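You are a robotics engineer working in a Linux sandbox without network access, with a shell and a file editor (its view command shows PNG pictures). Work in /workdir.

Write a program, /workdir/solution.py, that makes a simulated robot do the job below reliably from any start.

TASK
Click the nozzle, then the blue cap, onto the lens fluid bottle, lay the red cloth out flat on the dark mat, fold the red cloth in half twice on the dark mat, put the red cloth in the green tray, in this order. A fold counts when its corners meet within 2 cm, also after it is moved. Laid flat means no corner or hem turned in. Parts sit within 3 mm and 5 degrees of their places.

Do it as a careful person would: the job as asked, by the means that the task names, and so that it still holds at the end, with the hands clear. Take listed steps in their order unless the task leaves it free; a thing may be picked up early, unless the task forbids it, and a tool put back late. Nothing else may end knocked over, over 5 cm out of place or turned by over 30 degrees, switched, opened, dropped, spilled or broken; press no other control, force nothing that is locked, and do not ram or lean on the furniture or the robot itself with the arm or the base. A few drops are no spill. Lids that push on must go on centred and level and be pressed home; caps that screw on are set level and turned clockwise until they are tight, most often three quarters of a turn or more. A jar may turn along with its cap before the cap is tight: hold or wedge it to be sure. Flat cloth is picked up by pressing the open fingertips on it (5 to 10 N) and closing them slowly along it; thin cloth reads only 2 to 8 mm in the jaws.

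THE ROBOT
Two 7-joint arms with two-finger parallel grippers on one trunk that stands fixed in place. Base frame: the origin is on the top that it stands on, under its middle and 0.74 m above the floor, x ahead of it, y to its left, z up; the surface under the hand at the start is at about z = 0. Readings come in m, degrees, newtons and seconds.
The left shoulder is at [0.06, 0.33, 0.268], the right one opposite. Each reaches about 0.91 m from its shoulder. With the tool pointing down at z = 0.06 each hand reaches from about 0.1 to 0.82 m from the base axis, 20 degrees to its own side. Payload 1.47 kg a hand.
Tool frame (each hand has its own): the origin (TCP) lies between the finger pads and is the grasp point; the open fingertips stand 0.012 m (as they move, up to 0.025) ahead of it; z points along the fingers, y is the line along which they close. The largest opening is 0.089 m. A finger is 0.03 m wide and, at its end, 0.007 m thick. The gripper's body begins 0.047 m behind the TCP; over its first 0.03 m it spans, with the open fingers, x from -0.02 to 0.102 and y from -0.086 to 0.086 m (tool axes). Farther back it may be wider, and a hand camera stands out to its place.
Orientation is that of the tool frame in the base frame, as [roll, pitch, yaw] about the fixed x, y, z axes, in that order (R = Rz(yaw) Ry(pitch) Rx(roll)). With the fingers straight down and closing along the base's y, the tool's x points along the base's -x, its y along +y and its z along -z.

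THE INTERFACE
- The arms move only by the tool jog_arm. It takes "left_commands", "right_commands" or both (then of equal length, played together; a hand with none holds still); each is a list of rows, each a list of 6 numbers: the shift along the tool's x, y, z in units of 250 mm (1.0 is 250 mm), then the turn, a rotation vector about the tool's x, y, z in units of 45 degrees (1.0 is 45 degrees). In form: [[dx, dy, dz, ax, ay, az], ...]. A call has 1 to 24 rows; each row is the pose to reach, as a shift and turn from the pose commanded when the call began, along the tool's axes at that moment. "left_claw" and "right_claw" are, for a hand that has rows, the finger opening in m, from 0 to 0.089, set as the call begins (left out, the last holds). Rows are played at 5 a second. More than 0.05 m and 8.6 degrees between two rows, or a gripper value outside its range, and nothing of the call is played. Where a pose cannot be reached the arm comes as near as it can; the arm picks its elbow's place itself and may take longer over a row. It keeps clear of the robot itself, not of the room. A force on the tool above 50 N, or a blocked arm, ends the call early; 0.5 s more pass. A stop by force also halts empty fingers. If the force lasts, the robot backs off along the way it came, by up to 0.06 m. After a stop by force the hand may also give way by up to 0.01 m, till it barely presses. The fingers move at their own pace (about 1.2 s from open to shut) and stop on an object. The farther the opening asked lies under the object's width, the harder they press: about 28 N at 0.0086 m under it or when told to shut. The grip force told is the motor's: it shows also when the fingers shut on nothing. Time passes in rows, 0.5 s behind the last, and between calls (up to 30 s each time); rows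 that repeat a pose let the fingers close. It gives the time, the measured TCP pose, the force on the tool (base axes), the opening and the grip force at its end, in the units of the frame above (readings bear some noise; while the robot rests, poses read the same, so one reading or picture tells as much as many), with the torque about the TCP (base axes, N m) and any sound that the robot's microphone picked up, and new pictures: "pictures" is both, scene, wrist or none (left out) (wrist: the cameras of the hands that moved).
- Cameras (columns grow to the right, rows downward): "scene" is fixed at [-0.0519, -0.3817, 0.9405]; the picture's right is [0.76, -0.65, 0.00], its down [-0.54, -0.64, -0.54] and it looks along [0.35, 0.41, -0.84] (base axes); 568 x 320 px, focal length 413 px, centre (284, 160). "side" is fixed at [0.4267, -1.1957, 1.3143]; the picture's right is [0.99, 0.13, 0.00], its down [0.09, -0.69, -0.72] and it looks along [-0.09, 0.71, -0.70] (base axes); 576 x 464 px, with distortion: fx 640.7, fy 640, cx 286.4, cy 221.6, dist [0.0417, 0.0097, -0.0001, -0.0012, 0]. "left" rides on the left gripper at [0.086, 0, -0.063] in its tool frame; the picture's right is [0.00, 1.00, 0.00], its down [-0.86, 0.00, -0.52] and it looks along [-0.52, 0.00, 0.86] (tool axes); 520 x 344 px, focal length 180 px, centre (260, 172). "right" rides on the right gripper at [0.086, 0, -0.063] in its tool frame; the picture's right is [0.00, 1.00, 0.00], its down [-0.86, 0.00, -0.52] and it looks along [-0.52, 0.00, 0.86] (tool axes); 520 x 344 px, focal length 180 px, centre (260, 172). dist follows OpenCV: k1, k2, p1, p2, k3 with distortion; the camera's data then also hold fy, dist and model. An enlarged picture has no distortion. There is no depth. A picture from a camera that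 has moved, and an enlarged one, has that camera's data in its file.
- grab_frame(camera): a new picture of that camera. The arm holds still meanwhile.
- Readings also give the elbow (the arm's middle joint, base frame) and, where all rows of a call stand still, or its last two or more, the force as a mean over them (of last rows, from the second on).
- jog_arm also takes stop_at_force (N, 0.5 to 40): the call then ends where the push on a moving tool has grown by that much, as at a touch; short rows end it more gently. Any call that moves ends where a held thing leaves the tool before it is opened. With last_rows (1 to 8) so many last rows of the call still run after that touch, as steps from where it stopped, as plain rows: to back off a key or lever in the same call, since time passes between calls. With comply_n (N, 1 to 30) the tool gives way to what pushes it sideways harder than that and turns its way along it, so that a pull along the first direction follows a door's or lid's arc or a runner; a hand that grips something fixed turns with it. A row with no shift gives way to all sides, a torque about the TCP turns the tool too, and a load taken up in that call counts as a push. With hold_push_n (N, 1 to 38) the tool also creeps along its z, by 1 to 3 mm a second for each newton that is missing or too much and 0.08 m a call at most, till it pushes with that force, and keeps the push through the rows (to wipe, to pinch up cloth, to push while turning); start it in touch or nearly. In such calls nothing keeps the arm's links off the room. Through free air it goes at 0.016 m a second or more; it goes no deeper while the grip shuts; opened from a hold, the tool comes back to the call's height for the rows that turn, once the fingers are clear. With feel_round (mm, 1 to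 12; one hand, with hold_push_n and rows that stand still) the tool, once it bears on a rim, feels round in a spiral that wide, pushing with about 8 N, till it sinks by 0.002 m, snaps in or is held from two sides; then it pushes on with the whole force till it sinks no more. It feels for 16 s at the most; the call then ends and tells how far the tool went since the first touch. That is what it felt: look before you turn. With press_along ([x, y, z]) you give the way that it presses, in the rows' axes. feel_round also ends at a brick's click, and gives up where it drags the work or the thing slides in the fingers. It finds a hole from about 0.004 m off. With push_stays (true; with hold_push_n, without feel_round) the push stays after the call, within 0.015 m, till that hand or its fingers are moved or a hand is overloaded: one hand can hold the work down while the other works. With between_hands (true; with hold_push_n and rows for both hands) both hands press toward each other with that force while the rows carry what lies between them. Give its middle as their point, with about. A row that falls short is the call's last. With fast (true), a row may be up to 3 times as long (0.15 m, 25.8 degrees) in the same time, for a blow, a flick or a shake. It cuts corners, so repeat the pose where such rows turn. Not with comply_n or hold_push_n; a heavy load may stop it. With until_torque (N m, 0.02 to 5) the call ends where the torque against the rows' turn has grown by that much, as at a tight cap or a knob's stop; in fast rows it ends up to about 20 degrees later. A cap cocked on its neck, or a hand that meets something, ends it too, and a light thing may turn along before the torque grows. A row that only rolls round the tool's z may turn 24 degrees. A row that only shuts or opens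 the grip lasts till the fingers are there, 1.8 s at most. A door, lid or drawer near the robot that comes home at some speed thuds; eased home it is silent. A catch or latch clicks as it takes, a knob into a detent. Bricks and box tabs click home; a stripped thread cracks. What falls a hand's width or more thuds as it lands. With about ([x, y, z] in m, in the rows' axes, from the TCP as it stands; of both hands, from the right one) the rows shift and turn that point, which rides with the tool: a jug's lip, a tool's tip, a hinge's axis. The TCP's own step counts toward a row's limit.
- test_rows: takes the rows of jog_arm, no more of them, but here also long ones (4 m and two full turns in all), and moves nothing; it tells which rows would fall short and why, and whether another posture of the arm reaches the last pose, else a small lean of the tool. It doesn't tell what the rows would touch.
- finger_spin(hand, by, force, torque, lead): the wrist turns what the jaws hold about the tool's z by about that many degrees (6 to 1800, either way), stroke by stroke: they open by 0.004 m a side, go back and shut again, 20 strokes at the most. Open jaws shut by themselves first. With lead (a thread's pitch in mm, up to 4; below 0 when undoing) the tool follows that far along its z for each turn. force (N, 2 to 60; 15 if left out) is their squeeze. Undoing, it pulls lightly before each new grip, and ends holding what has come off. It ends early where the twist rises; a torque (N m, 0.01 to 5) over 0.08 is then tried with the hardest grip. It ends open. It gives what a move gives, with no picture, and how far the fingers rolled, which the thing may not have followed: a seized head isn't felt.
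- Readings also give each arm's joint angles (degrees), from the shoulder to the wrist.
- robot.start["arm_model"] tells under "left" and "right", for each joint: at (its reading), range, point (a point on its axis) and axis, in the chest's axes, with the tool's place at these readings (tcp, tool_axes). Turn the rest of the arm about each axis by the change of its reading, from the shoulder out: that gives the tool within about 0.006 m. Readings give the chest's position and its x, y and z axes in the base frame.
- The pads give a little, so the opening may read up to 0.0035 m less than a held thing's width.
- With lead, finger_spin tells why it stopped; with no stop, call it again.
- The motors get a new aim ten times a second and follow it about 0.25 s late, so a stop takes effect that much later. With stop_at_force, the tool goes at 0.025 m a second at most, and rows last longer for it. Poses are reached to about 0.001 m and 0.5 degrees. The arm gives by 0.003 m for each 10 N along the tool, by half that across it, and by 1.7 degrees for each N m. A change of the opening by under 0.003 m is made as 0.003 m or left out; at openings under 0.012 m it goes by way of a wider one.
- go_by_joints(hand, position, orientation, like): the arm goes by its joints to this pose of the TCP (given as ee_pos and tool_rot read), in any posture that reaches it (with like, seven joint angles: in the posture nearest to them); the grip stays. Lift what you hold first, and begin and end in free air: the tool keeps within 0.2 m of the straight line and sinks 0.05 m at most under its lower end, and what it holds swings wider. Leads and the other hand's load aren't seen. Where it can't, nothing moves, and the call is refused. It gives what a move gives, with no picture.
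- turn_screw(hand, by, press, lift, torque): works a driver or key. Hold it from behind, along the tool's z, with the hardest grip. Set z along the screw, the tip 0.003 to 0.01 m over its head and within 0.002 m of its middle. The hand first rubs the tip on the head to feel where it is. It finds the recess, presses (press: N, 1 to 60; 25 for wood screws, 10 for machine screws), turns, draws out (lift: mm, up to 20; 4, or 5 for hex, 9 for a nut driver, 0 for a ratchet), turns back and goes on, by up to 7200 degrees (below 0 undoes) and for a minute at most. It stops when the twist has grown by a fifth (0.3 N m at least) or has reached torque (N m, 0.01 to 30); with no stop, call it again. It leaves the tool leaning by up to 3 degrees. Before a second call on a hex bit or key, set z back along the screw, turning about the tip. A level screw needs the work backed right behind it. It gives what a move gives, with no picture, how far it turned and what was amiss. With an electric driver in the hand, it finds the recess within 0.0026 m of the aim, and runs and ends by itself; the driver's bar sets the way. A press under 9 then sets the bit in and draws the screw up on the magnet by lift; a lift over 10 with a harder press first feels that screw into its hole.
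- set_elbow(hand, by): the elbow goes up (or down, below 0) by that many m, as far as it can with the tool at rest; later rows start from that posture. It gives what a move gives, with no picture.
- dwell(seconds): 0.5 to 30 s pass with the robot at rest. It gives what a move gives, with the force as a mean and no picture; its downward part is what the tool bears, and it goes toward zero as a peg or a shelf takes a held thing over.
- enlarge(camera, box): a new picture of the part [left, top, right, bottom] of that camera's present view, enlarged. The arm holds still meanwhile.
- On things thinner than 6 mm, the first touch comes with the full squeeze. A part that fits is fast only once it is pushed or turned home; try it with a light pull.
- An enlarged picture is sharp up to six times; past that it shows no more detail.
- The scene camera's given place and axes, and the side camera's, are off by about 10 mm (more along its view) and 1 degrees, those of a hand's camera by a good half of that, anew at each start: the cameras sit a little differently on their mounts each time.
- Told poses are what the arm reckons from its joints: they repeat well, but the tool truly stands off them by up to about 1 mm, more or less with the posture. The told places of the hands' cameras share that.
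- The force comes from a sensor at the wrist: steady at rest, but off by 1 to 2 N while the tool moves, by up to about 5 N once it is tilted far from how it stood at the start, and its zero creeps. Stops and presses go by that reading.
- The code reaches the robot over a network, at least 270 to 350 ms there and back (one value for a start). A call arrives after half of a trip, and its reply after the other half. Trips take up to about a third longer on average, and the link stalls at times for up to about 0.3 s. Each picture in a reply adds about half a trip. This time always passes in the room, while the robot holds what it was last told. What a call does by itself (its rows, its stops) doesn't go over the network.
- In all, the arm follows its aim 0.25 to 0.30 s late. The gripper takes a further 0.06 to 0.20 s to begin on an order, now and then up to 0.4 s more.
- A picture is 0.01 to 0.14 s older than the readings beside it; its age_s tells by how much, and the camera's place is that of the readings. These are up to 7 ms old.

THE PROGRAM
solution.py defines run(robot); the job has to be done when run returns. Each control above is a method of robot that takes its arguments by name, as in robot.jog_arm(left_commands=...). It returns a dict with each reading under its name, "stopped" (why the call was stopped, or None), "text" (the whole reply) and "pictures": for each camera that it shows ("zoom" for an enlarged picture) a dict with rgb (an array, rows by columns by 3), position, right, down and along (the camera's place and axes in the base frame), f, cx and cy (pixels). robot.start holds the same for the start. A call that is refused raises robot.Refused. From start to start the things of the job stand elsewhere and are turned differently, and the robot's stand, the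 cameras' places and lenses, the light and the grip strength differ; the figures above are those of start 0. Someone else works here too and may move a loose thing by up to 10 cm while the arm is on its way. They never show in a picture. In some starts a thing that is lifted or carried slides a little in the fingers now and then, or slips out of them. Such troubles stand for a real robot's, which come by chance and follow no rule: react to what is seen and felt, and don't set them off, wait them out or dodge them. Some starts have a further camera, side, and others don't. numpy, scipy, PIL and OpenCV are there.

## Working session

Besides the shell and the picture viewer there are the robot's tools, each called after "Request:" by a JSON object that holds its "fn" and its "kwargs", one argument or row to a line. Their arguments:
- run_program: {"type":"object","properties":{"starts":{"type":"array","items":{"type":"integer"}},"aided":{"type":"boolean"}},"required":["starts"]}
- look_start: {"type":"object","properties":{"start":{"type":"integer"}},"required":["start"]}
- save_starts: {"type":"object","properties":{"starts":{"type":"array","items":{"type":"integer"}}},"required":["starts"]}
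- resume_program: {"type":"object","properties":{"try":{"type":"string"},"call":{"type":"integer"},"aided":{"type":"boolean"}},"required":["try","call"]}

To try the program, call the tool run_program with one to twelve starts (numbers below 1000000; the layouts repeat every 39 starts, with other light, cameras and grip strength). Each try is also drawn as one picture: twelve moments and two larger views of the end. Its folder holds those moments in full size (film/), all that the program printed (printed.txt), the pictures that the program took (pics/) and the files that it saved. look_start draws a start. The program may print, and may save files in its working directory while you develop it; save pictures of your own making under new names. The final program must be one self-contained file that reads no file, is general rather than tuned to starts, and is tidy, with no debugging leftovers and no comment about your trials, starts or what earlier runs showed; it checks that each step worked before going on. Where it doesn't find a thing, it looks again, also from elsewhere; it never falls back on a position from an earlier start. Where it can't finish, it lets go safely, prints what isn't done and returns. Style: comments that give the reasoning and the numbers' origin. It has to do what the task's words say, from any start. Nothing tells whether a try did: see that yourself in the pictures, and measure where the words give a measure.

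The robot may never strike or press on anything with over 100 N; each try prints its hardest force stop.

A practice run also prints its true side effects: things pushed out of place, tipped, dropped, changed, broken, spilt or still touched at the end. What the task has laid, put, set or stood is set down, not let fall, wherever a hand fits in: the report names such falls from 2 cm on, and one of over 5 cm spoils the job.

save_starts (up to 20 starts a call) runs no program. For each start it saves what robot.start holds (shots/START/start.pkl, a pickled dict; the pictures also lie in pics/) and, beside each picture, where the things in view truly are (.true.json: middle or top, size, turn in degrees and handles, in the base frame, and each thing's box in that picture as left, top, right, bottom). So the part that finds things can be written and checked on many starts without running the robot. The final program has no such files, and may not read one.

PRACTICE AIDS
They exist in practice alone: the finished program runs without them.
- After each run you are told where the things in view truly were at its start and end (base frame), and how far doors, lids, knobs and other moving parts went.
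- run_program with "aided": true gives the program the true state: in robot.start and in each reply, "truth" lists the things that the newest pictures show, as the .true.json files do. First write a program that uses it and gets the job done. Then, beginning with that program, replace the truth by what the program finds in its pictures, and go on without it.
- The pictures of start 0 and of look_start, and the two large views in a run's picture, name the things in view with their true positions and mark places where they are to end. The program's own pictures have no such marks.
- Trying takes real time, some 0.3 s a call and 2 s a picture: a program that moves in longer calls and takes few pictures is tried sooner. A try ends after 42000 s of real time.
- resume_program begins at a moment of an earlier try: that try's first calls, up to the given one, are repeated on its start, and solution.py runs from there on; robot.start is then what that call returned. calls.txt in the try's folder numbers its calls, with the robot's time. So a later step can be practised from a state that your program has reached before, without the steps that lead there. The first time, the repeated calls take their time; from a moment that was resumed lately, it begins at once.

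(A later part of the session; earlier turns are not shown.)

```bash
cd /workdir; cat dev/hooks.py dev/r33.py dev/res2.py dev/aid3.py
```

```text
# dev hooks (work with and without truth)
class Var:
    def __init__(s): s.rng=np.random.default_rng(0); s.now={}; s.k={}
    def pick(s,name,opts):
        v=opts[int(s.rng.integers(len(opts)))]; s.now[name]=v; LOG('PICK',name,v); return v
    def turn(s,name,opts):
        k=s.k[name]=s.k.get(name,s.seed)+1; s.now[name]=opts[k%len(opts)]; LOG('PICK',name,s.now[name]); OUT.append('<%s>'%'ABCDEFGH'[k%len(opts)]); return s.now[name]
V=Var(); DATA=[]; COUNT=[0]; OUT=[]; ORDER=[None,0,None]; PEEK=[0]; LASTFLAT=[0]
def spread_of(C): return max(dist(a,b) for a in C for b in C)
def aided(b): return 'red cloth' in b.robot.truth
def skip_assembly(b):
    V.seed=SEEDS.get(variant(b.robot),variant(b.robot)); V.rng=np.random.default_rng(variant(b.robot)); LOG('VARIANT',variant(b.robot))
    if ASSEMBLE or not aided(b): return False
    b.room.things['bottle']=np.array(b.robot.truth['lens fluid bottle']['centre'][:2]); return True
def again(b): return aided(b) and b.reading['time']<AGAIN_UNTIL
def finish(b): pickle.dump(DATA,open('data.pkl','wb')); print(*OUT,'t%.0f'%b.reading['time'])
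def result(w,sh,tag):
    if tag=='flat': OUT.append('| flat%d'%(COUNT[0]-LASTFLAT[0])); LOG('STAGE flat'); return
    LASTFLAT[0]=COUNT[0]; ok=sh.is_strip() if tag=='strip' else sh.is_strip(0.004) if tag=='again' else sh.is_packet(); sp=-1
    if aided(w.bench): D=sorted(dist(sh.C[i],sh.C[j]) for i in range(4) for j in range(i)); sp=1000*(D[1] if tag in('strip','again') else D[-1])
    LOG('STAGE',tag,'spread %.0f'%sp,ok,'box',(sh.box*1000).round(1),'miss %.1f'%(1000*sh.missing.max())); OUT.append('%s%.0f%s'%(tag[0].upper(),sp,'' if ok else '!'))
def label(w,sh,pic,hand,tag):
    b=w.bench; COUNT[0]+=1; t=b.robot.truth.get('red cloth') or dict(own_corners=np.zeros((4,3)),lies_open=0,top_z=0); C=np.array(t['own_corners'])
    for tip in sh.tips:
        d=np.linalg.norm(C[:,:2]-tip.xy,axis=1); tip.k=int(np.argmin(d)) if d.min()<0.011 else None
    LOG('LOOK',COUNT[0],tag,'call',b.robot.n,'t',b.reading['time'],'area %.3f'%(sh.area/SIDE**2),'open',t['lies_open'],'top',t['top_z'],'sides',(sh.sides*1000).round(),'miss',(sh.missing*1000).round(),'d',[round(dist(C[i],C[j])*1000) for i,j in ((0,1),(1,2),(2,3),(3,0),(0,2),(1,3))],[(tp.k,round(tp.angle)) for tp in sh.tips],'hems',(sh.hems*1000).round())
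    DATA.append(dict(tag=tag,n=COUNT[0],pic=pic.data,mount=b.mounts[hand],truth=t,mid=sh.middle))
    im=np.ascontiguousarray(np.clip(sh.plan.rgb,0,255).astype(np.uint8)[::-1,:,::-1]); w=V; w.im=im; w.plan=sh.plan; w.name=f'v_{COUNT[0]:02d}{tag}.jpg'; sh.C=C
    for q in C: x,y=sh.plan.cell(q[:2]).astype(int); cv2.circle(im,(x,len(im)-1-y),3,(0,255,255),-1)
    cv2.putText(im,'%.2f'%(t['lies_open'] or sh.area/.296**2),(420,40),0,1.1,(255,255,255),2); cv2.imwrite(w.name,im)
    if tag=='flat' and b.reading['time']>UNTIL: raise Failed('time')
def mark(w,pts,note=''):
    w=V
    for p in pts: x,y=w.plan.cell(p).astype(int); cv2.circle(w.im,(x,len(w.im)-1-y),8,(255,255,0),2)
    cv2.putText(w.im,note,(10,505),0,1.1,(255,255,255),2); cv2.imwrite(w.name,w.im)
def sort_corners(w,sh,poses):
    if not aided(w.bench): return
    u=heading(bearing(poses)); e=-left_of(u); C=sh.C[:,:2]-midpoint(poses)
    if width(poses)>0.2: ORDER[0]=ORDER[2]=sorted(range(4),key=lambda k:(C[k]@u<0,C[k]@e<0)); ORDER[1]=1   # frontL backL frontR backR
    else: bottom=(ORDER[2][0],ORDER[2][2]); ORDER[0]=sorted(range(4),key=lambda k:(C[k]@e<0,(k not in bottom)==(C[k]@e>0))); ORDER[1]=2
    LOG('OFF before',ORDER[1],'e',(C[ORDER[0]]@e*1000).round().astype(int).tolist(),'u',(C[ORDER[0]]@u*1000).round().astype(int).tolist())
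def offsets(w,tag,way):
    b=w.bench
    if not aided(b): return
    b.note(b.robot.grab_frame(camera='scene')); t=b.robot.truth['red cloth']; C=np.array(t['own_corners'])[ORDER[0]]; P=C[:,:2]-(b.aim['right'].xy if tag[0]=='c' else midpoint(b.aim))
    sp=spread_of(C) if ORDER[1]==2 else max(dist(C[0],C[1]),dist(C[2],C[3]))
    LOG('OFF',tag,ORDER[1],'e',(P@way*1000).round().astype(int).tolist(),'u',(P@left_of(way)*1000).round().astype(int).tolist(),'z',(C[:,2]*1000).round().astype(int).tolist(),'top',t['top_z'],'spread',round(sp*1000))
def peek(w,tag,hand='right'):
    b=w.bench
    if not aided(b): return
    pic=b.picture(hand); pose=b.measured(hand)
    box=pose.p+np.array(list(itertools.product((0.015,),(-0.055,0.055),(-0.012,0.075))))@pose.R.T
    z=b.close_up(hand,pic,box,0); PEEK[0]+=1; cv2.imwrite(f'p_{PEEK[0]:03d}_{tag}.jpg',z.rgb[:,:,::-1])
    DATA.append(dict(tag='peek_'+tag,n=PEEK[0],pic=z.data,mount=b.mounts[hand],truth=b.robot.truth['red cloth'],pose=(pose.p,pose.R)))
SEEDS={}; ASSEMBLE=False; AGAIN_UNTIL=0; UNTIL=1e9

LAYS={'A':((0.235,0.165,0),(0.225,0.135,0),(0.16,0.115,0),(0.065,0.03,1),(0.022,0.003,1)),
      'B':((0.235,0.165,1),(0.225,0.13,1),(0.16,0.11,1),(0.065,0.03,1),(0.022,0.003,1)),
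      'C':((0.235,0.165,1.6),(0.225,0.125,1.6),(0.16,0.105,1.6),(0.065,0.03,1.35),(0.022,0.003,1)),
      'D':((0.26,0.165,1),(0.25,0.128,1),(0.15,0.118,1),(0.065,0.03,1),(0.022,0.003,1)),
      'E':((0.235,0.165,0),(0.225,0.135,0),(0.16,0.12,0),(0.145,0.11,1.6),(0.065,0.03,1.35),(0.022,0.003,1))}
TRIALS=''; V.now['lay']='B'
def lay_variant(th):
    L=LAYS['A' if th<0.01 else V.now['lay']]; return [(a,h+th*(k>=len(L)-2),t) for k,(a,h,t) in enumerate(L)]
def trial_lays(fo,poses,ridge,end,th,tilt,hang0):
    b=fo.bench
    if not (TRIALS and aided(b) and ORDER[1]==2): return hang0
    way=heading(ridge-90); keep=V.now['lay']; fo.carry(hang0,speed=0.1,turn=25,rest=2); k=V.seed%len(TRIALS)
    for name in TRIALS[k:]+TRIALS[:k]:
        V.now['lay']=name; hang,lay,brush=fo.fold_path(poses,ridge,end,th,tilt); room=fo.path_room(lay)
        if room<0 or not b.can_go(by_hand(lay)): LOG('LAY',name,'no room %.3f'%room); continue
        fo.carry(lay[:1],speed=0.1,turn=25,rest=3); offsets(fo,'h'+name,way); fo.carry(lay[1:],speed=0.12,turn=30,rest=1); offsets(fo,'l'+name,way)
        fo.carry([carried(hang[-1],end-way*0.05,0.11),carried(hang[-1],end-way*0.08,0.20),hang[-1]],speed=0.12,turn=30,rest=2)
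    V.now['lay']=keep; return hang0[-1:]
def probe_data(fo,shape,depths):
    b=fo.bench
    for corner in fo.loose:
        d=unit(corner-shape.middle); k=int(np.argmin(np.linalg.norm(shape.corners-corner,axis=1)))
        e,u=unit(shape.corners[k]-shape.corners[k-1]),unit(shape.corners[k]-shape.corners[(k+1)%4]); d=unit(e+u)
        near=shape.line[np.linalg.norm(shape.line-corner,axis=1)<0.06]; tip=np.linalg.solve(np.array([e,u]),[(near@e).max(),(near@u).max()])
        C=sorted(shape.C,key=lambda q:dist(q[:2],tip))[:4//len(fo.loose)]
        opts=[]
        for hand,flip in itertools.product(HANDS,(90,-90)):
            P=[by_fingertips(hand,tip-d*(c/1414-0.007),azimuth(d)+flip) for c in depths]
            opts.append((min(min(fo.grip_room({hand:p}) for p in P),0.01)-10*strain({hand:P[0]}),hand,P))
        room,hand,P=max(opts,key=lambda o:o[0])
        if room<-0.003: LOG('PROBE no room'); continue
        fo.hover({hand:P[0]}); b.move({hand:P[0].but(z=0.045)},claw=0.0,rest=3); out=[]
        for c,p in zip(depths,P):
            b.move({hand:p.but(z=0.04)},speed=0.08,rest=1); b.touch(hand,p); r=[c]
            for F in (0,3,8):
                b.stay([hand],4,**(dict(hold_push_n=F) if F else {})); r+=[float(round(b.measured(hand).z*1000,1)),float(round(b.force(hand)[2],1))]
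            out.append(tuple(r)); b.shift([hand],up=0.016,speed=0.08)
        LOG('PROBE',hand,'lean',P[0].lean.round(),'in',[(round(1000*(tip-q[:2])@e),round(1000*(tip-q[:2])@u)) for q in C],'z',out); fo.withdraw([hand])
def redo(b): return False
def corners(b): b.note(b.robot.grab_frame(camera='scene')); return np.array(b.robot.truth['red cloth']['own_corners'])[ORDER[0]]
RESUME='051_start10'
def fixed(w,tag,P,cam='scene',zoom=3):
    pic=snap(w.bench,cam,P,zoom); PEEK[0]+=1; cv2.imwrite(f'p_{PEEK[0]:03d}_{tag}.jpg',pic['rgb'][:,:,::-1])
def st(fo,tag,pk=False):
    b=fo.bench; offsets(fo,tag,heading(bearing(b.aim)-90))
    if pk: fixed(fo,tag,np.array([*midpoint(b.aim),0.1]))
BITE={h:np.zeros(3) for h in HANDS}
def rigid(poses,middle,height,turn=0,slope=0,tilt=0):
    tips={h:p.p+FINGERTIP*p.R[:,2] for h,p in poses.items()}
    for t in tips.values(): t[2]=0
    mid=(tips['left']+tips['right'])/2; a=bearing(poses)
    R=Rotation.from_euler('z',turn,degrees=True)*Rotation.from_rotvec([*heading(a)*tilt,0],degrees=True)*Rotation.from_rotvec([*heading(a-90)*slope,0],degrees=True); R=R.as_matrix(); out={}
    for h,p in poses.items():
        d,sd,rot=BITE[h]; M=R@Rotation.from_rotvec([*heading(a-90)*rot,0],degrees=True).as_matrix()@p.R
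        out[h]=Pose.from_matrix(np.array([*middle,height])+R@(tips[h]-mid+[*heading(a)*sd,-d])-FINGERTIP*M[:,2],M,p.yaw+turn)
    return out
def lag(fo,tag):
    b=fo.bench; C=corners(b); a=bearing(b.aim); R=Rotation.from_rotvec([*heading(a-90)*fo.slope,0],degrees=True); u,dn=R.apply([*heading(a),0]),R.apply([0,0,-1]); D=np.array([C[0]-C[1],C[3]-C[2],C[1]-C[2]])*1000
    tip=b.aim['right'].p+FINGERTIP*b.aim['right'].R[:,2]; o=((C[1]+C[2])/2-tip)*1000
    LOG('ST %-12s down %3.0f %3.0f in %3.0f %3.0f | f-b down %3.0f in %3.0f flare %3.0f | outer at %4.0f %4.0f w %.0f %.0f'%(tag,*(D[:2]@dn),*(D[:2]@u),D[2]@dn,D[2]@u,D[2,:2]@heading(a-90),o@dn,o@u,b.opening('left')*1e4,b.opening('right')*1e4))
def experiment(fo,closed,s):
    b=fo.bench; shape=fo.view(tag='strip'); line=fo.strip_line; fo.strip_line=lambda sh,c: line(sh,c,s.get('share',0.5))
    room,poses=fo.strip_grips(shape,closed,s.get('inset',0.015)); fo.e=heading(bearing(poses)-90)
    poses['left']=poses['left'].but(xy=poses['left'].xy+heading(bearing(poses))*s.get('out',0))
    ORDER[2]=sorted(range(4),key=lambda k:((shape.C[k,:2]-midpoint(poses))@fo.e<0,shape.C[k,2])); sort_corners(fo,shape,poses)
    fo.hover(poses); op=s.get('op',0.045); F=s.get('F',7); G=poses
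    if s.get('alone'): G={'left':poses['left']}; BITE['right'][0]=-0.04; b.move({'right':poses['right'].but(z=0.08),'left':poses['left'].but(z=0.05)})
    fo.set_on(G,op)
    if s.get('seq'):
        for h in s['seq']: h={'l':'left','r':'right'}[h]; b.stay([h],3,hold_push_n=F); fo.draw_in({h:G[h]},F,3,op); b.stay([h],claw=0.0)
        b.shift(HANDS,up=0.02,speed=0.1,rest=1)
    else: b.stay(G,3,hold_push_n=F); fo.draw_in(G,F,3,op); fo.shut(G)
    mid=midpoint(upright(poses)); fo.slope=s.get('slope',45); HN={'l':'left','r':'right'}
    def go(steps,**k):
        b.move(by_hand(steps),**k); x=fo.shortfall(eased(steps[-1])); r=min(fo.room.margin(eased(x)) for x in steps)
        if x>0.002 or r<0: LOG('ST short %.0f room %.0f'%(1000*x,1000*r))
    now=lambda: rigid(poses,mid,s.get('h',0.19),0,fo.slope)
    go([rigid(poses,mid,(0.003 if s.get('alone') else 0.025)+0.06*np.sin(np.radians(min(fo.slope,45)*t)),0,min(fo.slope,45)*t) for t in (0.5,1)]+[now()],speed=0.1,turn=25,rest=2); lag(fo,'up')
    if b.opening('left')<0.0006: return
    for w in s['do'].split():
        if w[0]=='S': fo.slope=float(w[1:]); go([now()],turn=30,rest=3); lag(fo,w)
        elif w[1]=='o': b.stay([HN[w[0]]],3,claw=float(w[2:])/1000); lag(fo,w)
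        elif w[1]=='c': b.stay([HN[w[0]]],2,claw=0.0); lag(fo,w)
        elif w[1]=='p': peek(fo,w,HN[w[0]])
        elif w[1] in 'dsr': BITE[HN[w[0]]]['dsr'.index(w[1])]+=float(w[2:])/(1 if w[1]=='r' else 1000); go([now()],speed=0.06,rest=1)
        elif w[0]=='J':
            P=now(); d=float(w[2:])/1000*(np.array([0,0,1.]) if w[1]=='z' else P['right'].R[:,2] if w[1]=='t' else np.array([*fo.e,0])); Q={h:p.but(xy=p.p+d,z=p.z+d[2]) for h,p in P.items()}
            b.play({h:[Q[h],P[h]]*3+[P[h]]*2 for h in HANDS},fast=True); lag(fo,w)
        elif w=='FX': fixed(fo,'fx',np.array([*mid,0.1]))
        elif w=='LAY':
            ridge,end,tilt=30,np.array([0.3812,0.0767]),s.get('tilt',40); way=heading(ridge-90); turn=wrap(ridge-bearing(poses))
            d=max(v[0] for v in BITE.values()); L=((0.235,0.165),(0.225,0.13),(0.16,0.11),(0.065,0.042+d*0.5),(0.022,0.015+d*0.77))
            go([rigid(poses,mid+(end-way*0.235-mid)*t,0.18,turn*t) for t in np.linspace(0,1,5)]+[rigid(poses,end-way*L[0][0],L[0][1],turn,0,tilt)],speed=0.12,turn=35,rest=3)
            lay=[rigid(poses,end-way*a,h,turn,0,tilt) for a,h in L[1:]]; go(lay,speed=0.12,turn=30,rest=1)
            brush={h:p.but(xy=p.xy+way*0.04,z=p.z+0.004) for h,p in lay[-1].items()}
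            b.stay(HANDS,2,claw=0.022); b.move(by_hand([brush,carried(brush,midpoint(brush),0.09)]),speed=0.08); st(fo,'released')
import glob,os,re
def resume(robot):
    run='/workdir/runs/'+RESUME; log=open(run+'/log.txt').read()
    b=Bench(Spy(robot)); r=b.room
    l=[l for l in log.split('\n') if l.startswith('CALIB')][-1]; b.mounts=eval(l[l.index('{'):],{'array':np.array}); mid=np.array(re.findall(r'\[([^\]]*)\]',l)[0].split(),float); r.mat=Rectangle(mid,0,(.45,.5))
    l=[l for l in log.split('\n') if l.startswith('TRAY')][0]; r.tray=Rectangle(np.array(re.findall(r'\[([^\]]*)\]',l)[0].split(),float),float(l.split(']')[1].split()[0]),(.222,.222))
    b.note(b.robot.grab_frame(camera='scene')); T=b.robot.truth; s=int(run.split('start')[-1])%39
    for f in glob.glob(f'/workdir/shots/{s}/pics/*.true.json'):
        for q in json.load(open(f))['things']: T.setdefault(q['name'],q)
    r.things['bottle']=np.array(T['lens fluid bottle']['centre'][:2]); r.things['cloth']=np.array(T['red cloth']['centre'][:2])
    b.parking['left']=Pose((0.26,max(0.48,mid[1]+0.36)),0.28,10); V.seed=0
    f=[l for l in log.split('\n') if l.startswith('FOLD1')]
    return b,heading(float(f[0].split()[1])-90)
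def pop():
    L=[l for l in open('/workdir/queue.txt') if l.strip()]; open('/workdir/queue.txt','w').writelines(L[1:]); return eval('dict(%s)'%L[0]),L[0].strip()
def run(robot):
    b,closed=resume(robot); spec,text=pop(); LOG('SPEC',text); print(text); fo=Folder(b)
    try: experiment(fo,closed,spec)
    except Exception: LOG("EXC", traceback.format_exc()); print("BUG")
    finish(b)

NAMES={'bottle':'lens fluid bottle','nozzle':'white dropper nozzle','blue cap':'blue dropper cap'}
def tr(b,name):
    t=b.robot.truth.get(name); return t and (t['centre'],t['yaw'],t['tilt'])
SEEN=[]; DROPS={}
def saw(w,part,tag,close,sight):
    b=w.bench; t=b.robot.truth.get(NAMES[part.name]); n=len(SEEN); foot,share,axis=sight.foot,sight.share,sight.axis
    c=foot+axis*(0.037 if part.name=='bottle' else part.height/2)
    e=(c-t['centre'])*1000 if t else np.zeros(3); R=b.measured('right').R
    LOG('SAW',n,part.name,tag,'z%.2f'%close.position[2],'share %.2f %.2f'%(share,sight.score),'err',e.round(1),'axis',round(np.degrees(np.arccos(axis[2]))),round(azimuth(axis)),'true',t and t['tilt'])
    SEEN.append(dict(part=part.name,tag=tag,pic=close.data,mount=b.mounts['right'],truth=t,foot=foot,axis=axis,pose=(b.measured('right').p,R)))
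    im=np.ascontiguousarray(close.rgb[:,:,::-1])
    for p in part.silhouette(close,foot,axis)[0][::3]: cv2.circle(im,tuple(np.rint(p).astype(int).tolist()),1,(0,0,255),-1)
    cv2.imwrite(f'a_{n:03d}{tag}{share:.2f}.jpg',im)
def check(w,tag):
    b=w.bench; T=b.robot.truth
    if not T: LOG('CHECK',tag,'snaps',b.snaps); return
    b.note(b.robot.grab_frame(camera='right'))
    B=np.array(T[NAMES['bottle']]['centre'])*(1,1,0)
    LOG('CHECK',tag,'snaps',b.snaps,'B',B[:2],T[NAMES['bottle']]['tilt'],*[(((T[NAMES[n]]['centre']-B)*1000).round().tolist(),T[NAMES[n]]['tilt']) for n in ('nozzle','blue cap') if NAMES[n] in T])
def drop(w,part):
    """test only: let the part fall on the way"""
    if not DROPS.get(part.name): return
    DROPS[part.name]-=1; b=w.bench; rs=np.random.RandomState(variant(b.robot)+DROPS[part.name]+len(part.name)); a=b.aim['right']
    B=b.room.things['bottle']; xy=B+unit(np.array([.27,.03])-B)*.1
    b.move({'right':within_reach('right',a.but(xy=xy,z=.14,lean=heading(a.yaw)*rs.uniform(25,50)))}); b.stay(['right'],claw=.045); LOG('DROPPED')
def peek(w,tag,hand='right'):
    if ORDER[1]!=2: return
    b=w.bench; pic=b.picture(hand); pose=b.measured(hand)
    box=pose.p+np.array(list(itertools.product((0.015,),(-0.055,0.055),(-0.012,0.075))))@pose.R.T
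    z=b.close_up(hand,pic,box,0); PEEK[0]+=1; cv2.imwrite(f'p_{PEEK[0]:03d}_{tag}.jpg',z.rgb[:,:,::-1])
    DATA.append(dict(tag='peek_'+tag,n=PEEK[0],pic=z.data,mount=b.mounts[hand],truth=b.robot.truth['red cloth'],pose=(pose.p,pose.R)))
PEEK=[0]
```

```bash
cd /workdir && cat dev/motion.py dev/clothsee.py
```

```text
import collections
import itertools
import re

import cv2
import numpy as np
from scipy import ndimage, optimize
from scipy.spatial.transform import Rotation

HANDS = ("left", "right")
OTHER = {"left": "right", "right": "left"}
SHOULDER = {"left": np.array([0.06, 0.33, 0.268]), "right": np.array([0.06, -0.33, 0.268])}
ROW_TIME = 0.2      # rows are played at 5 a second
MAX_ROWS = 24       # rows in one call
OPEN = 0.089        # largest opening of the jaws


class Failed(Exception):
    """A step did not work; the message says which."""


class Setback(Exception):
    """A move on the cloth went amiss; the hands are free again, and it can be tried anew."""


def unit(v):
    v = np.asarray(v, float)
    return v / max(np.linalg.norm(v), 1e-12)


def dist(a, b):
    return float(np.linalg.norm(np.subtract(a, b)))


def azimuth(v):
    return float(np.degrees(np.arctan2(v[1], v[0])))


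def heading(degrees):
    return np.array([np.cos(np.radians(degrees)), np.sin(np.radians(degrees))])


def left_of(v):
    return np.array([-v[1], v[0]])


def wrap(degrees, period=360.0):
    return (degrees + period / 2) % period - period / 2


class Pose:
    """A pose of the tool: the TCP, the azimuth of the camera's side (yaw), and a lean.

    The yaw is not wrapped, so it also says which way round the wrist has to turn. The lean is a
    level vector, in degrees, toward which the fingers point away from straight down.
    """

    def __init__(self, xy, z, yaw, lean=(0.0, 0.0)):
        self.p = np.array([xy[0], xy[1], z], float)
        self.yaw = float(yaw)
        self.lean = np.array(lean, float)

    @property
    def xy(self):
        return self.p[:2]

    @property
    def z(self):
        return self.p[2]

    @property
    def R(self):
        tip = Rotation.from_rotvec([self.lean[1], -self.lean[0], 0.0], degrees=True)
        return (tip * Rotation.from_euler("xyz", [180, 0, self.yaw], degrees=True)).as_matrix()

    @staticmethod
    def from_matrix(p, R, yaw_near):
        lean = unit(R[:2, 2]) * np.degrees(np.arccos(np.clip(-R[2, 2], -1, 1)))
        upright = Rotation.from_rotvec([-lean[1], lean[0], 0.0], degrees=True).as_matrix() @ R
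        return Pose(p, p[2], yaw_near + wrap(azimuth(upright[:, 0]) - yaw_near), lean)

    def but(self, xy=None, z=None, yaw=None, lean=None):
        return Pose(self.xy if xy is None else xy, self.z if z is None else z,
                    self.yaw if yaw is None else yaw, self.lean if lean is None else lean)

    def toward(self, other, t):
        p = self.p + (other.p - self.p) * t
        return Pose(p, p[2], self.yaw + (other.yaw - self.yaw) * t,
                    self.lean + (other.lean - self.lean) * t)


def arm_azimuth(hand, xy):
    return azimuth(np.asarray(xy)[:2] - SHOULDER[hand][:2])


def arm_radius(hand, xy):
    return dist(np.asarray(xy)[:2], SHOULDER[hand][:2])


def wrist_yaw(hand, xy, yaw, period=360.0):
    """The equal of this yaw that leaves the last joint nearest the middle of its range."""
    middle = arm_azimuth(hand, xy)
    return middle + wrap(yaw - middle, period)


def stretch(hand, pose):
    """Distance from shoulder to wrist centre (arm model: 0.247 m up the tool, 0.076 m inward)."""
    along = pose.R[:, 2]
    flange = pose.p - 0.247 * along - SHOULDER[hand]
    return float(np.linalg.norm(flange - 0.076 * unit(flange - along * (flange @ along))))


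def within_reach(hand, pose):
    """The pose, leant outward or inward as far as the arm needs.

    By the arm model the wrist can be 0.135 to 0.649 m from the shoulder; these limits leave some bend.
    """
    outward = heading(arm_azimuth(hand, pose.xy)) * (1 if stretch(hand, pose) > 0.4 else -1)
    for lean in range(0, 70, 2):
        leant = pose.but(lean=pose.lean + outward * lean)
        if 0.155 < stretch(hand, leant) < 0.62:
            break
    return leant


class Arms:
    """The robot's two arms, moved in base coordinates."""

    def __init__(self, robot):
        self.robot = robot
        self.reading = robot.start
        self.aim = {hand: self.measured(hand) for hand in HANDS}
        self.pushed = set()
        self.snaps = 0

    def note(self, reply):
        if "left_ee_pos" in reply:
            self.reading = reply
            self.snaps += reply["text"].count("snap")
        return reply

    def measured(self, hand):
        p = np.array(self.reading[hand + "_ee_pos"], float)
        R = Rotation.from_euler("xyz", self.reading[hand + "_tool_rot"], degrees=True).as_matrix()
        # The last joint tells which turn the wrist is on; the two arms are mirror images.
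        joint = self.reading[hand + "_joint angles"][6]
        return Pose.from_matrix(p, R, arm_azimuth(hand, p) + (joint if hand == "left" else -joint))

    def opening(self, hand):
        return self.reading[hand + "_grip_width"]

    def force(self, hand):
        return np.array(self.reading[hand + "_contact_force"], float)

    def rows(self, hand, poses):
        p, R = self.aim[hand].p, self.aim[hand].R
        return [[*map(float, R.T @ (pose.p - p) / 0.25),
                 *map(float, Rotation.from_matrix(R.T @ pose.R).as_rotvec(degrees=True) / 45)]
                for pose in poses]

    def play(self, paths, claw=None, **options):
        """Play equally long lists of poses, one a row. True if they were all reached."""
        first = 0
        while first < len(next(iter(paths.values()))):
            call = dict(options)
            for hand, path in paths.items():
                call[hand + "_commands"] = self.rows(hand, path[first:first + MAX_ROWS])
                if claw is not None and first == 0:
                    call[hand + "_claw"] = float(claw)
            reply = self.note(self.robot.jog_arm(**call))
            cut = bool(reply["stopped"]) or "out of reach" in reply["text"]
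            for hand, path in paths.items():
                # A held push leaves the commanded pose deeper than the tool, by an untold amount;
                # the two agree again once the tool has been moved into free air.
                last = path[first:first + MAX_ROWS][-1]
                if "hold_push_n" in options:
                    self.pushed.add(hand)
                    last = self.measured(hand)
                elif hand in self.pushed and last.z > self.aim[hand].z + 0.01:
                    self.pushed.remove(hand)
                    last = self.measured(hand)
                self.aim[hand] = self.measured(hand) if cut else last
            # The robot also tells of a lost thing when fingers merely come off one; the grips are checked afterwards.
            lost = re.search(r"row (\d+) [^:]*: the held thing left", reply["text"])
            if lost:
                rest = {hand: path[first + int(lost[1]) - 1:] for hand, path in paths.items()}
                lead = self.paths({hand: path[0] for hand, path in rest.items()}, 0.15, 30)
                return self.play({hand: lead[hand] + rest[hand][1:] for hand in paths}, **options)
            if cut:
                return False
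            first += MAX_ROWS
        return True

    def paths(self, goals, speed, turn):
        """Rows that go through poses (a pose or a list for each hand) in straight lines, the hands in step."""
        paths = {hand: [self.aim[hand]] for hand in goals}
        for leg in zip(*(goal if isinstance(goal, list) else [goal] for goal in goals.values())):
            starts = [path[-1] for path in paths.values()]
            seconds = max(max(dist(a.p, b.p) / speed, (abs(a.yaw - b.yaw) + dist(a.lean, b.lean)) / turn)
                          for a, b in zip(starts, leg))
            count = max(1, int(np.ceil(seconds / ROW_TIME)))
            for path, a, b in zip(paths.values(), starts, leg):
                path += [a.toward(b, step / count) for step in range(1, count + 1)]
        return {hand: path[1:] for hand, path in paths.items()}

    def move(self, goals, speed=0.22, turn=40.0, rest=0, **options):
        """Go through poses at so many m and degrees a second, and rest for so many rows."""
        return self.play({hand: path + path[-1:] * rest for hand, path in self.paths(goals, speed, turn).items()}, **options)

    def can_go(self, goals):
        """Whether the robot, by its own reckoning, could go through these poses from here."""
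        reply = self.robot.test_rows(**{hand + "_commands": self.rows(hand, path) for hand, path in goals.items()})
        LOG("TEST", reply["text"][:230])  #DEV
        return "would fall short" not in reply["text"]

    def swing(self, hand, pose):
        """Go through free air by the joints, to the posture with the elbow straight up.

        Left to themselves over many moves, the elbows wander outward until they meet a wall.
        """
        side = 1 if hand == "right" else -1
        bearing, radius = arm_azimuth(hand, pose.xy), arm_radius(hand, pose.xy)
        # Shoulder, elbow and wrist pitch need only be rough; these hold for a hand held high.
        like = [side * bearing, 170 * (radius - 0.47), 0, 195 - 190 * radius, 0, 75, side * (bearing - pose.yaw)]
        turn = Rotation.from_matrix(pose.R).as_euler("xyz", degrees=True)
        reply = self.note(self.robot.go_by_joints(hand=hand, position=pose.p.tolist(), orientation=turn.tolist(),
                                                  like=[float(angle) for angle in like]))
        self.aim[hand] = self.measured(hand)
        self.pushed.discard(hand)
        return not reply["stopped"]

    def stay(self, hands, rows=1, **options):
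        return self.play({hand: [self.aim[hand]] * rows for hand in hands}, **options)

SIDE = 0.29     # the cloth is a square of this side as it lies,
TAUT = 0.296    # and of this with its ripples pulled out
DIAGONAL = SIDE * np.sqrt(2)


class Tip:
    """A point where the cloth's outline turns outward sharply."""

    def __init__(self, shape, index):
        line, count = shape.line, len(shape.line)
        self.index = index
        fits = []
        for way in (1, -1):
            arm = line[(index + way * np.arange(3, 15)) % count]
            middle = arm.mean(axis=0)
            axis = np.linalg.svd(arm - middle)[2][0]
            fits.append((middle, axis * np.sign(axis @ (arm[-1] - arm[0]))))
        (p, a), (q, b) = fits
        self.arms = (a, b)
        self.angle = float(np.degrees(np.arccos(np.clip(a @ b, -1, 1))))
        self.inward = unit(a + b + 0.01 * left_of(a - b))
        self.xy = line[index]
        apex = p + a * np.linalg.lstsq(np.c_[a, -b], q - p, rcond=None)[0][0]
        if dist(apex, self.xy) < 0.005:
            self.xy = apex
        # The odds of a true corner lying flat fall with the sheen and with the angle's distance from
        # a right one (a logistic fit on tips whose kind was known).
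        odds = np.exp(-2.7 - min(abs(self.angle - 88), 40) / 19) / (self.sheen(shape) + 0.005)
        self.chance = odds / (1 + odds)
        self.square = 72 < self.angle < 108 and self.chance > 0.3
        self.turned_in = 0.0    # how much of each hem is folded away, if this is a dog-eared corner

    def sheen(self, shape):
        """How pale the rim is near the tip: a fold shines where it turns down, a hem doesn't."""
        near = (self.index + np.arange(-14, 15)) % len(shape.line)
        inward = np.array([unit(left_of(shape.line[(k + 2) % len(shape.line)] - shape.line[k - 2])) for k in near])
        # Cuts across the outline, from 4 mm outside to 10 mm inside.
        rgb = shape.plan.sample(shape.line[near, None] + np.linspace(-0.004, 0.01, 15)[:, None] * inward[:, None]) + 1
        pale = rgb[..., 1:].mean(axis=-1)
        rim = pale[:, 3:10].max(axis=1) - np.maximum(pale[:, 0], pale[:, -3:].mean(axis=1))
        body = (pale / rgb[..., 0])[:, 7:]
        return np.maximum(rim, 0).mean() / np.median(rgb[:, -4:, 0]) + np.clip(body - np.percentile(body, 20), 0, 1).mean()


class Shape:
    """The cloth as one picture shows it from above."""

    def __init__(self, plan, mask):
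        self.plan, self.mask = plan, mask
        self.area = mask.sum() * plan.step ** 2
        self.middle = plan.place(np.argwhere(mask).mean(axis=0)[::-1])
        raw = ndimage.gaussian_filter1d(plan.place(outline(mask)), 1.2, axis=0, mode="wrap")
        if cv2.contourArea(raw.astype(np.float32), oriented=True) < 0:
            raw = raw[::-1]
        raw = np.vstack([raw, raw[:1]])
        run = np.r_[0, np.cumsum(np.linalg.norm(np.diff(raw, axis=0), axis=1))]
        # The outline runs counterclockwise with a point every 2 mm.
        self.line = np.stack([np.interp(np.arange(0, run[-1], 0.002), run, raw[:, k]) for k in (0, 1)], axis=1)
        ahead, behind = np.roll(self.line, -7, axis=0) - self.line, self.line - np.roll(self.line, 7, axis=0)
        turn = np.degrees(np.arctan2(behind[:, 0] * ahead[:, 1] - behind[:, 1] * ahead[:, 0],
                                     np.sum(behind * ahead, axis=1)))
        peaks = (turn > 35) & (turn == ndimage.maximum_filter1d(turn, 15, mode="wrap"))
        self.tips = [Tip(self, index) for index in np.flatnonzero(peaks)]
        self.whole = not (cv2.dilate(mask.astype(np.uint8), disc(4)) & ~plan.seen).any()
        self.corners = self.fit_corners()
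        self.sides = np.linalg.norm(np.roll(self.corners, -1, axis=0) - self.corners, axis=1)
        self.missing = np.array([-self.depth(corner) for corner in self.corners])
        # A dog-ear cuts 10 mm or more off its corner and blunts it to about 128 degrees; wavy hems alone stay under 116.
        self.angles = np.array([self.corner_angle(corner) for corner in self.corners])
        self.ears = (self.angles > 116) & (self.missing > 0.008)
        self.outermost = self.line[np.argmax(self.line @ (self.corners - self.middle).T, axis=0)]
        self.diagonals = np.linalg.norm(self.outermost[:2] - self.outermost[2:], axis=1)
        self.hems = np.linalg.norm(np.roll(self.outermost, -1, axis=0) - self.outermost, axis=1)
        self.box = np.sort(Rectangle.around(self.line).size)
        # Whether the cloth lies folded: here only if it is, roughly, a strip.
        self.layered = 0.11 < self.box[0] < 0.19 and 0.25 < self.box[1] < 0.33 and self.area > 0.8 * self.box.prod()

    def fit_corners(self):
        """Counterclockwise corners of the four straight lines that follow the outline best."""
        box = Rectangle.around(self.line).corners()
        corners = box
        for _ in range(2):
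            along = np.roll(corners, -1, axis=0) - corners
            length = np.maximum(np.linalg.norm(along, axis=1), 1e-6)
            offset = self.line[:, None] - corners
            share = np.sum(offset * along, axis=2) / length ** 2
            away = np.abs(offset[..., 0] * along[:, 1] - offset[..., 1] * along[:, 0]) / length
            fits = []
            for side in range(4):
                points = self.line[(away.argmin(axis=1) == side) & (np.abs(share[:, side] - 0.5) < 0.4)]
                if len(points) < 10:
                    return box
                fits.append(cv2.fitLine((points * 1000).astype(np.float32), cv2.DIST_HUBER, 1.0, 0.01, 0.01)[:, 0])
            corners = np.array([(a[2:] + a[:2] * np.linalg.lstsq(np.c_[a[:2], -b[:2]], b[2:] - a[2:], rcond=None)[0][0])
                                for a, b in zip(np.roll(fits, 1, axis=0), fits)], float) / 1000
            if np.abs(corners - box).max() > 0.05:
                return box
        return corners

    def corner_angle(self, corner):
        """The sharpest angle that the outline makes near a corner, over 24 mm to either side."""
        ahead, behind = np.roll(self.line, -12, axis=0) - self.line, np.roll(self.line, 12, axis=0) - self.line
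        angles = np.degrees(np.arctan2(ahead[:, 0] * behind[:, 1] - ahead[:, 1] * behind[:, 0], np.sum(ahead * behind, axis=1)))
        away = np.linalg.norm(self.line - corner, axis=1)
        return float(np.min(angles[away < away.min() + 0.03] % 360))

    def corner_tip(self, k):
        """A corner of the open cloth as a tip; one that is turned in is put where it should be."""
        tip = Tip(self, np.argmin(np.linalg.norm(self.line - self.corners[k], axis=1)))
        tip.k = "c%d" % k  #DEV
        if not tip.square or self.ears[k]:
            tip.angle, tip.square, tip.chance = 90.0, True, min(tip.chance, 0.3)
            tip.arms = tuple(unit(self.corners[(k + step) % 4] - self.corners[k]) for step in (1, -1))
        if self.ears[k]:
            tip.xy, tip.turned_in = self.corners[k], min(self.missing[k] * np.sqrt(2), 0.045)
        return tip

    def is_strip(self, slack=0.0):
        """Whether the cloth is folded once, neatly. Corners 2 cm apart make the strip 1 cm wider or longer."""
        return 0.143 < self.box[0] < 0.1545 + slack and 0.29 - 2 * slack < self.box[1] < 0.3065 + slack

    def is_packet(self):
        """Whether the cloth is folded twice, neatly. A layer that is 2 cm off sticks out or leaves a corner bare."""
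        return 0.1465 < self.box[0] and self.box[1] < 0.157 and self.missing.max() < 0.0085

    def follow(self, tip, way):
        """Indices of the outline's points from a tip on, counterclockwise (way 1) or clockwise (-1)."""
        return (tip.index + way * np.arange(150)) % len(self.line)

    def straight_run(self, tip, way):
        """How far from a tip the outline stays within 8 mm of a straight line."""
        points = self.line[self.follow(tip, way)] - tip.xy
        bent = (k for k in range(10, 150) if np.abs(points[:k] @ left_of(unit(points[k]))).max() > 0.008)
        return float(np.linalg.norm(points[next(bent, -1)]))

    def lane(self, side, share):
        """The ends of a line right across the cloth, from the opposite side to a place along this one."""
        a, b, c, d = np.roll(self.corners, -side, axis=0)
        return d + (c - d) * share, a + (b - a) * share

    def side_middle(self, side):
        """The middle of a side's own length. What the side falls short by lies in its ripples."""
        a, b = np.roll(self.outermost, -side, axis=0)[:2]
        way = unit(b - a)
        ripples = [self.roughness(end + left_of(way) * 0.012 + unit(other - end) * 0.012, (a + b) / 2 + left_of(way) * 0.012) ** 2
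                   for end, other in ((a, b), (b, a))]
        return (a + b) / 2 + way * max(TAUT - dist(a, b), 0) / 2 * (ripples[1] - ripples[0]) / (sum(ripples) + 1e-6)

    def middle_line(self, side):
        """The ends of the line that halves the cloth, from the opposite side to this one."""
        start, end = self.side_middle(side + 2), self.side_middle(side)
        return [start + unit(end - start) * run for run in self.span(start, end)]

    def span(self, start, end):
        """How far from `start` toward `end` the cloth begins and ends, in a band 4 mm wide."""
        way, offsets = unit(end - start), self.line - start
        runs = (offsets @ way)[np.abs(offsets @ left_of(way)) < 0.002]
        return (runs.min(), runs.max()) if len(runs) else (0.0, 0.0)

    def roughness(self, start, end):
        """How much the cloth's shading varies along a line; ridges and loose hems raise it."""
        light = np.log(self.plan.sample(np.linspace(start, end, 30)[None])[0, :, 0] + 5)
        return float(np.abs(np.diff(ndimage.gaussian_filter1d(light, 1))).sum())

    def depth(self, xy):
        """How far inside the outline a point lies (below 0: outside)."""
        return cv2.pointPolygonTest((self.line * 1000).astype(np.float32), tuple(np.asarray(xy) * 1000.0), True) / 1000


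def find_cloth(picture, mat, around, reach, step=0.001, z=0.002):
    """The largest red patch near a place, or None. Other clothes lie left of the mat and don't count."""
    plan = Plan(picture, np.asarray(around) - reach, np.asarray(around) + reach, step, z)
    rgb = cv2.GaussianBlur(plan.rgb, (0, 0), 0.7)
    red = redness(rgb) * plan.seen
    patches = blobs(cv2.morphologyEx((red > 0.2).astype(np.uint8), cv2.MORPH_OPEN, disc(2)))
    core = next((patch for patch in itertools.islice(patches, 3)
                 if np.all(plan.place(np.argwhere(patch).mean(axis=0)[::-1]) < mat.middle + 0.28)), None)
    if core is None or core.sum() * step ** 2 < 0.004:
        return None
    mask = red > 0.5 * np.median(red[core])
    # Where the cloth slopes away from the camera it shines pale pink, while the table is yellowish.
    r, g, b = np.moveaxis(rgb, -1, 0)
    pink = (r - g - np.abs(g - b) > 0.06 * r) & (g > 1.2 * np.median(g[core])) & plan.seen
    mask |= pink & (ndimage.distance_transform_edt(~mask) * step < 0.008)
    mask = cv2.morphologyEx(mask.astype(np.uint8), cv2.MORPH_CLOSE, disc(2))
    return Shape(plan, ndimage.binary_fill_holes(next(m for m in blobs(mask) if (m & core).any())))
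```

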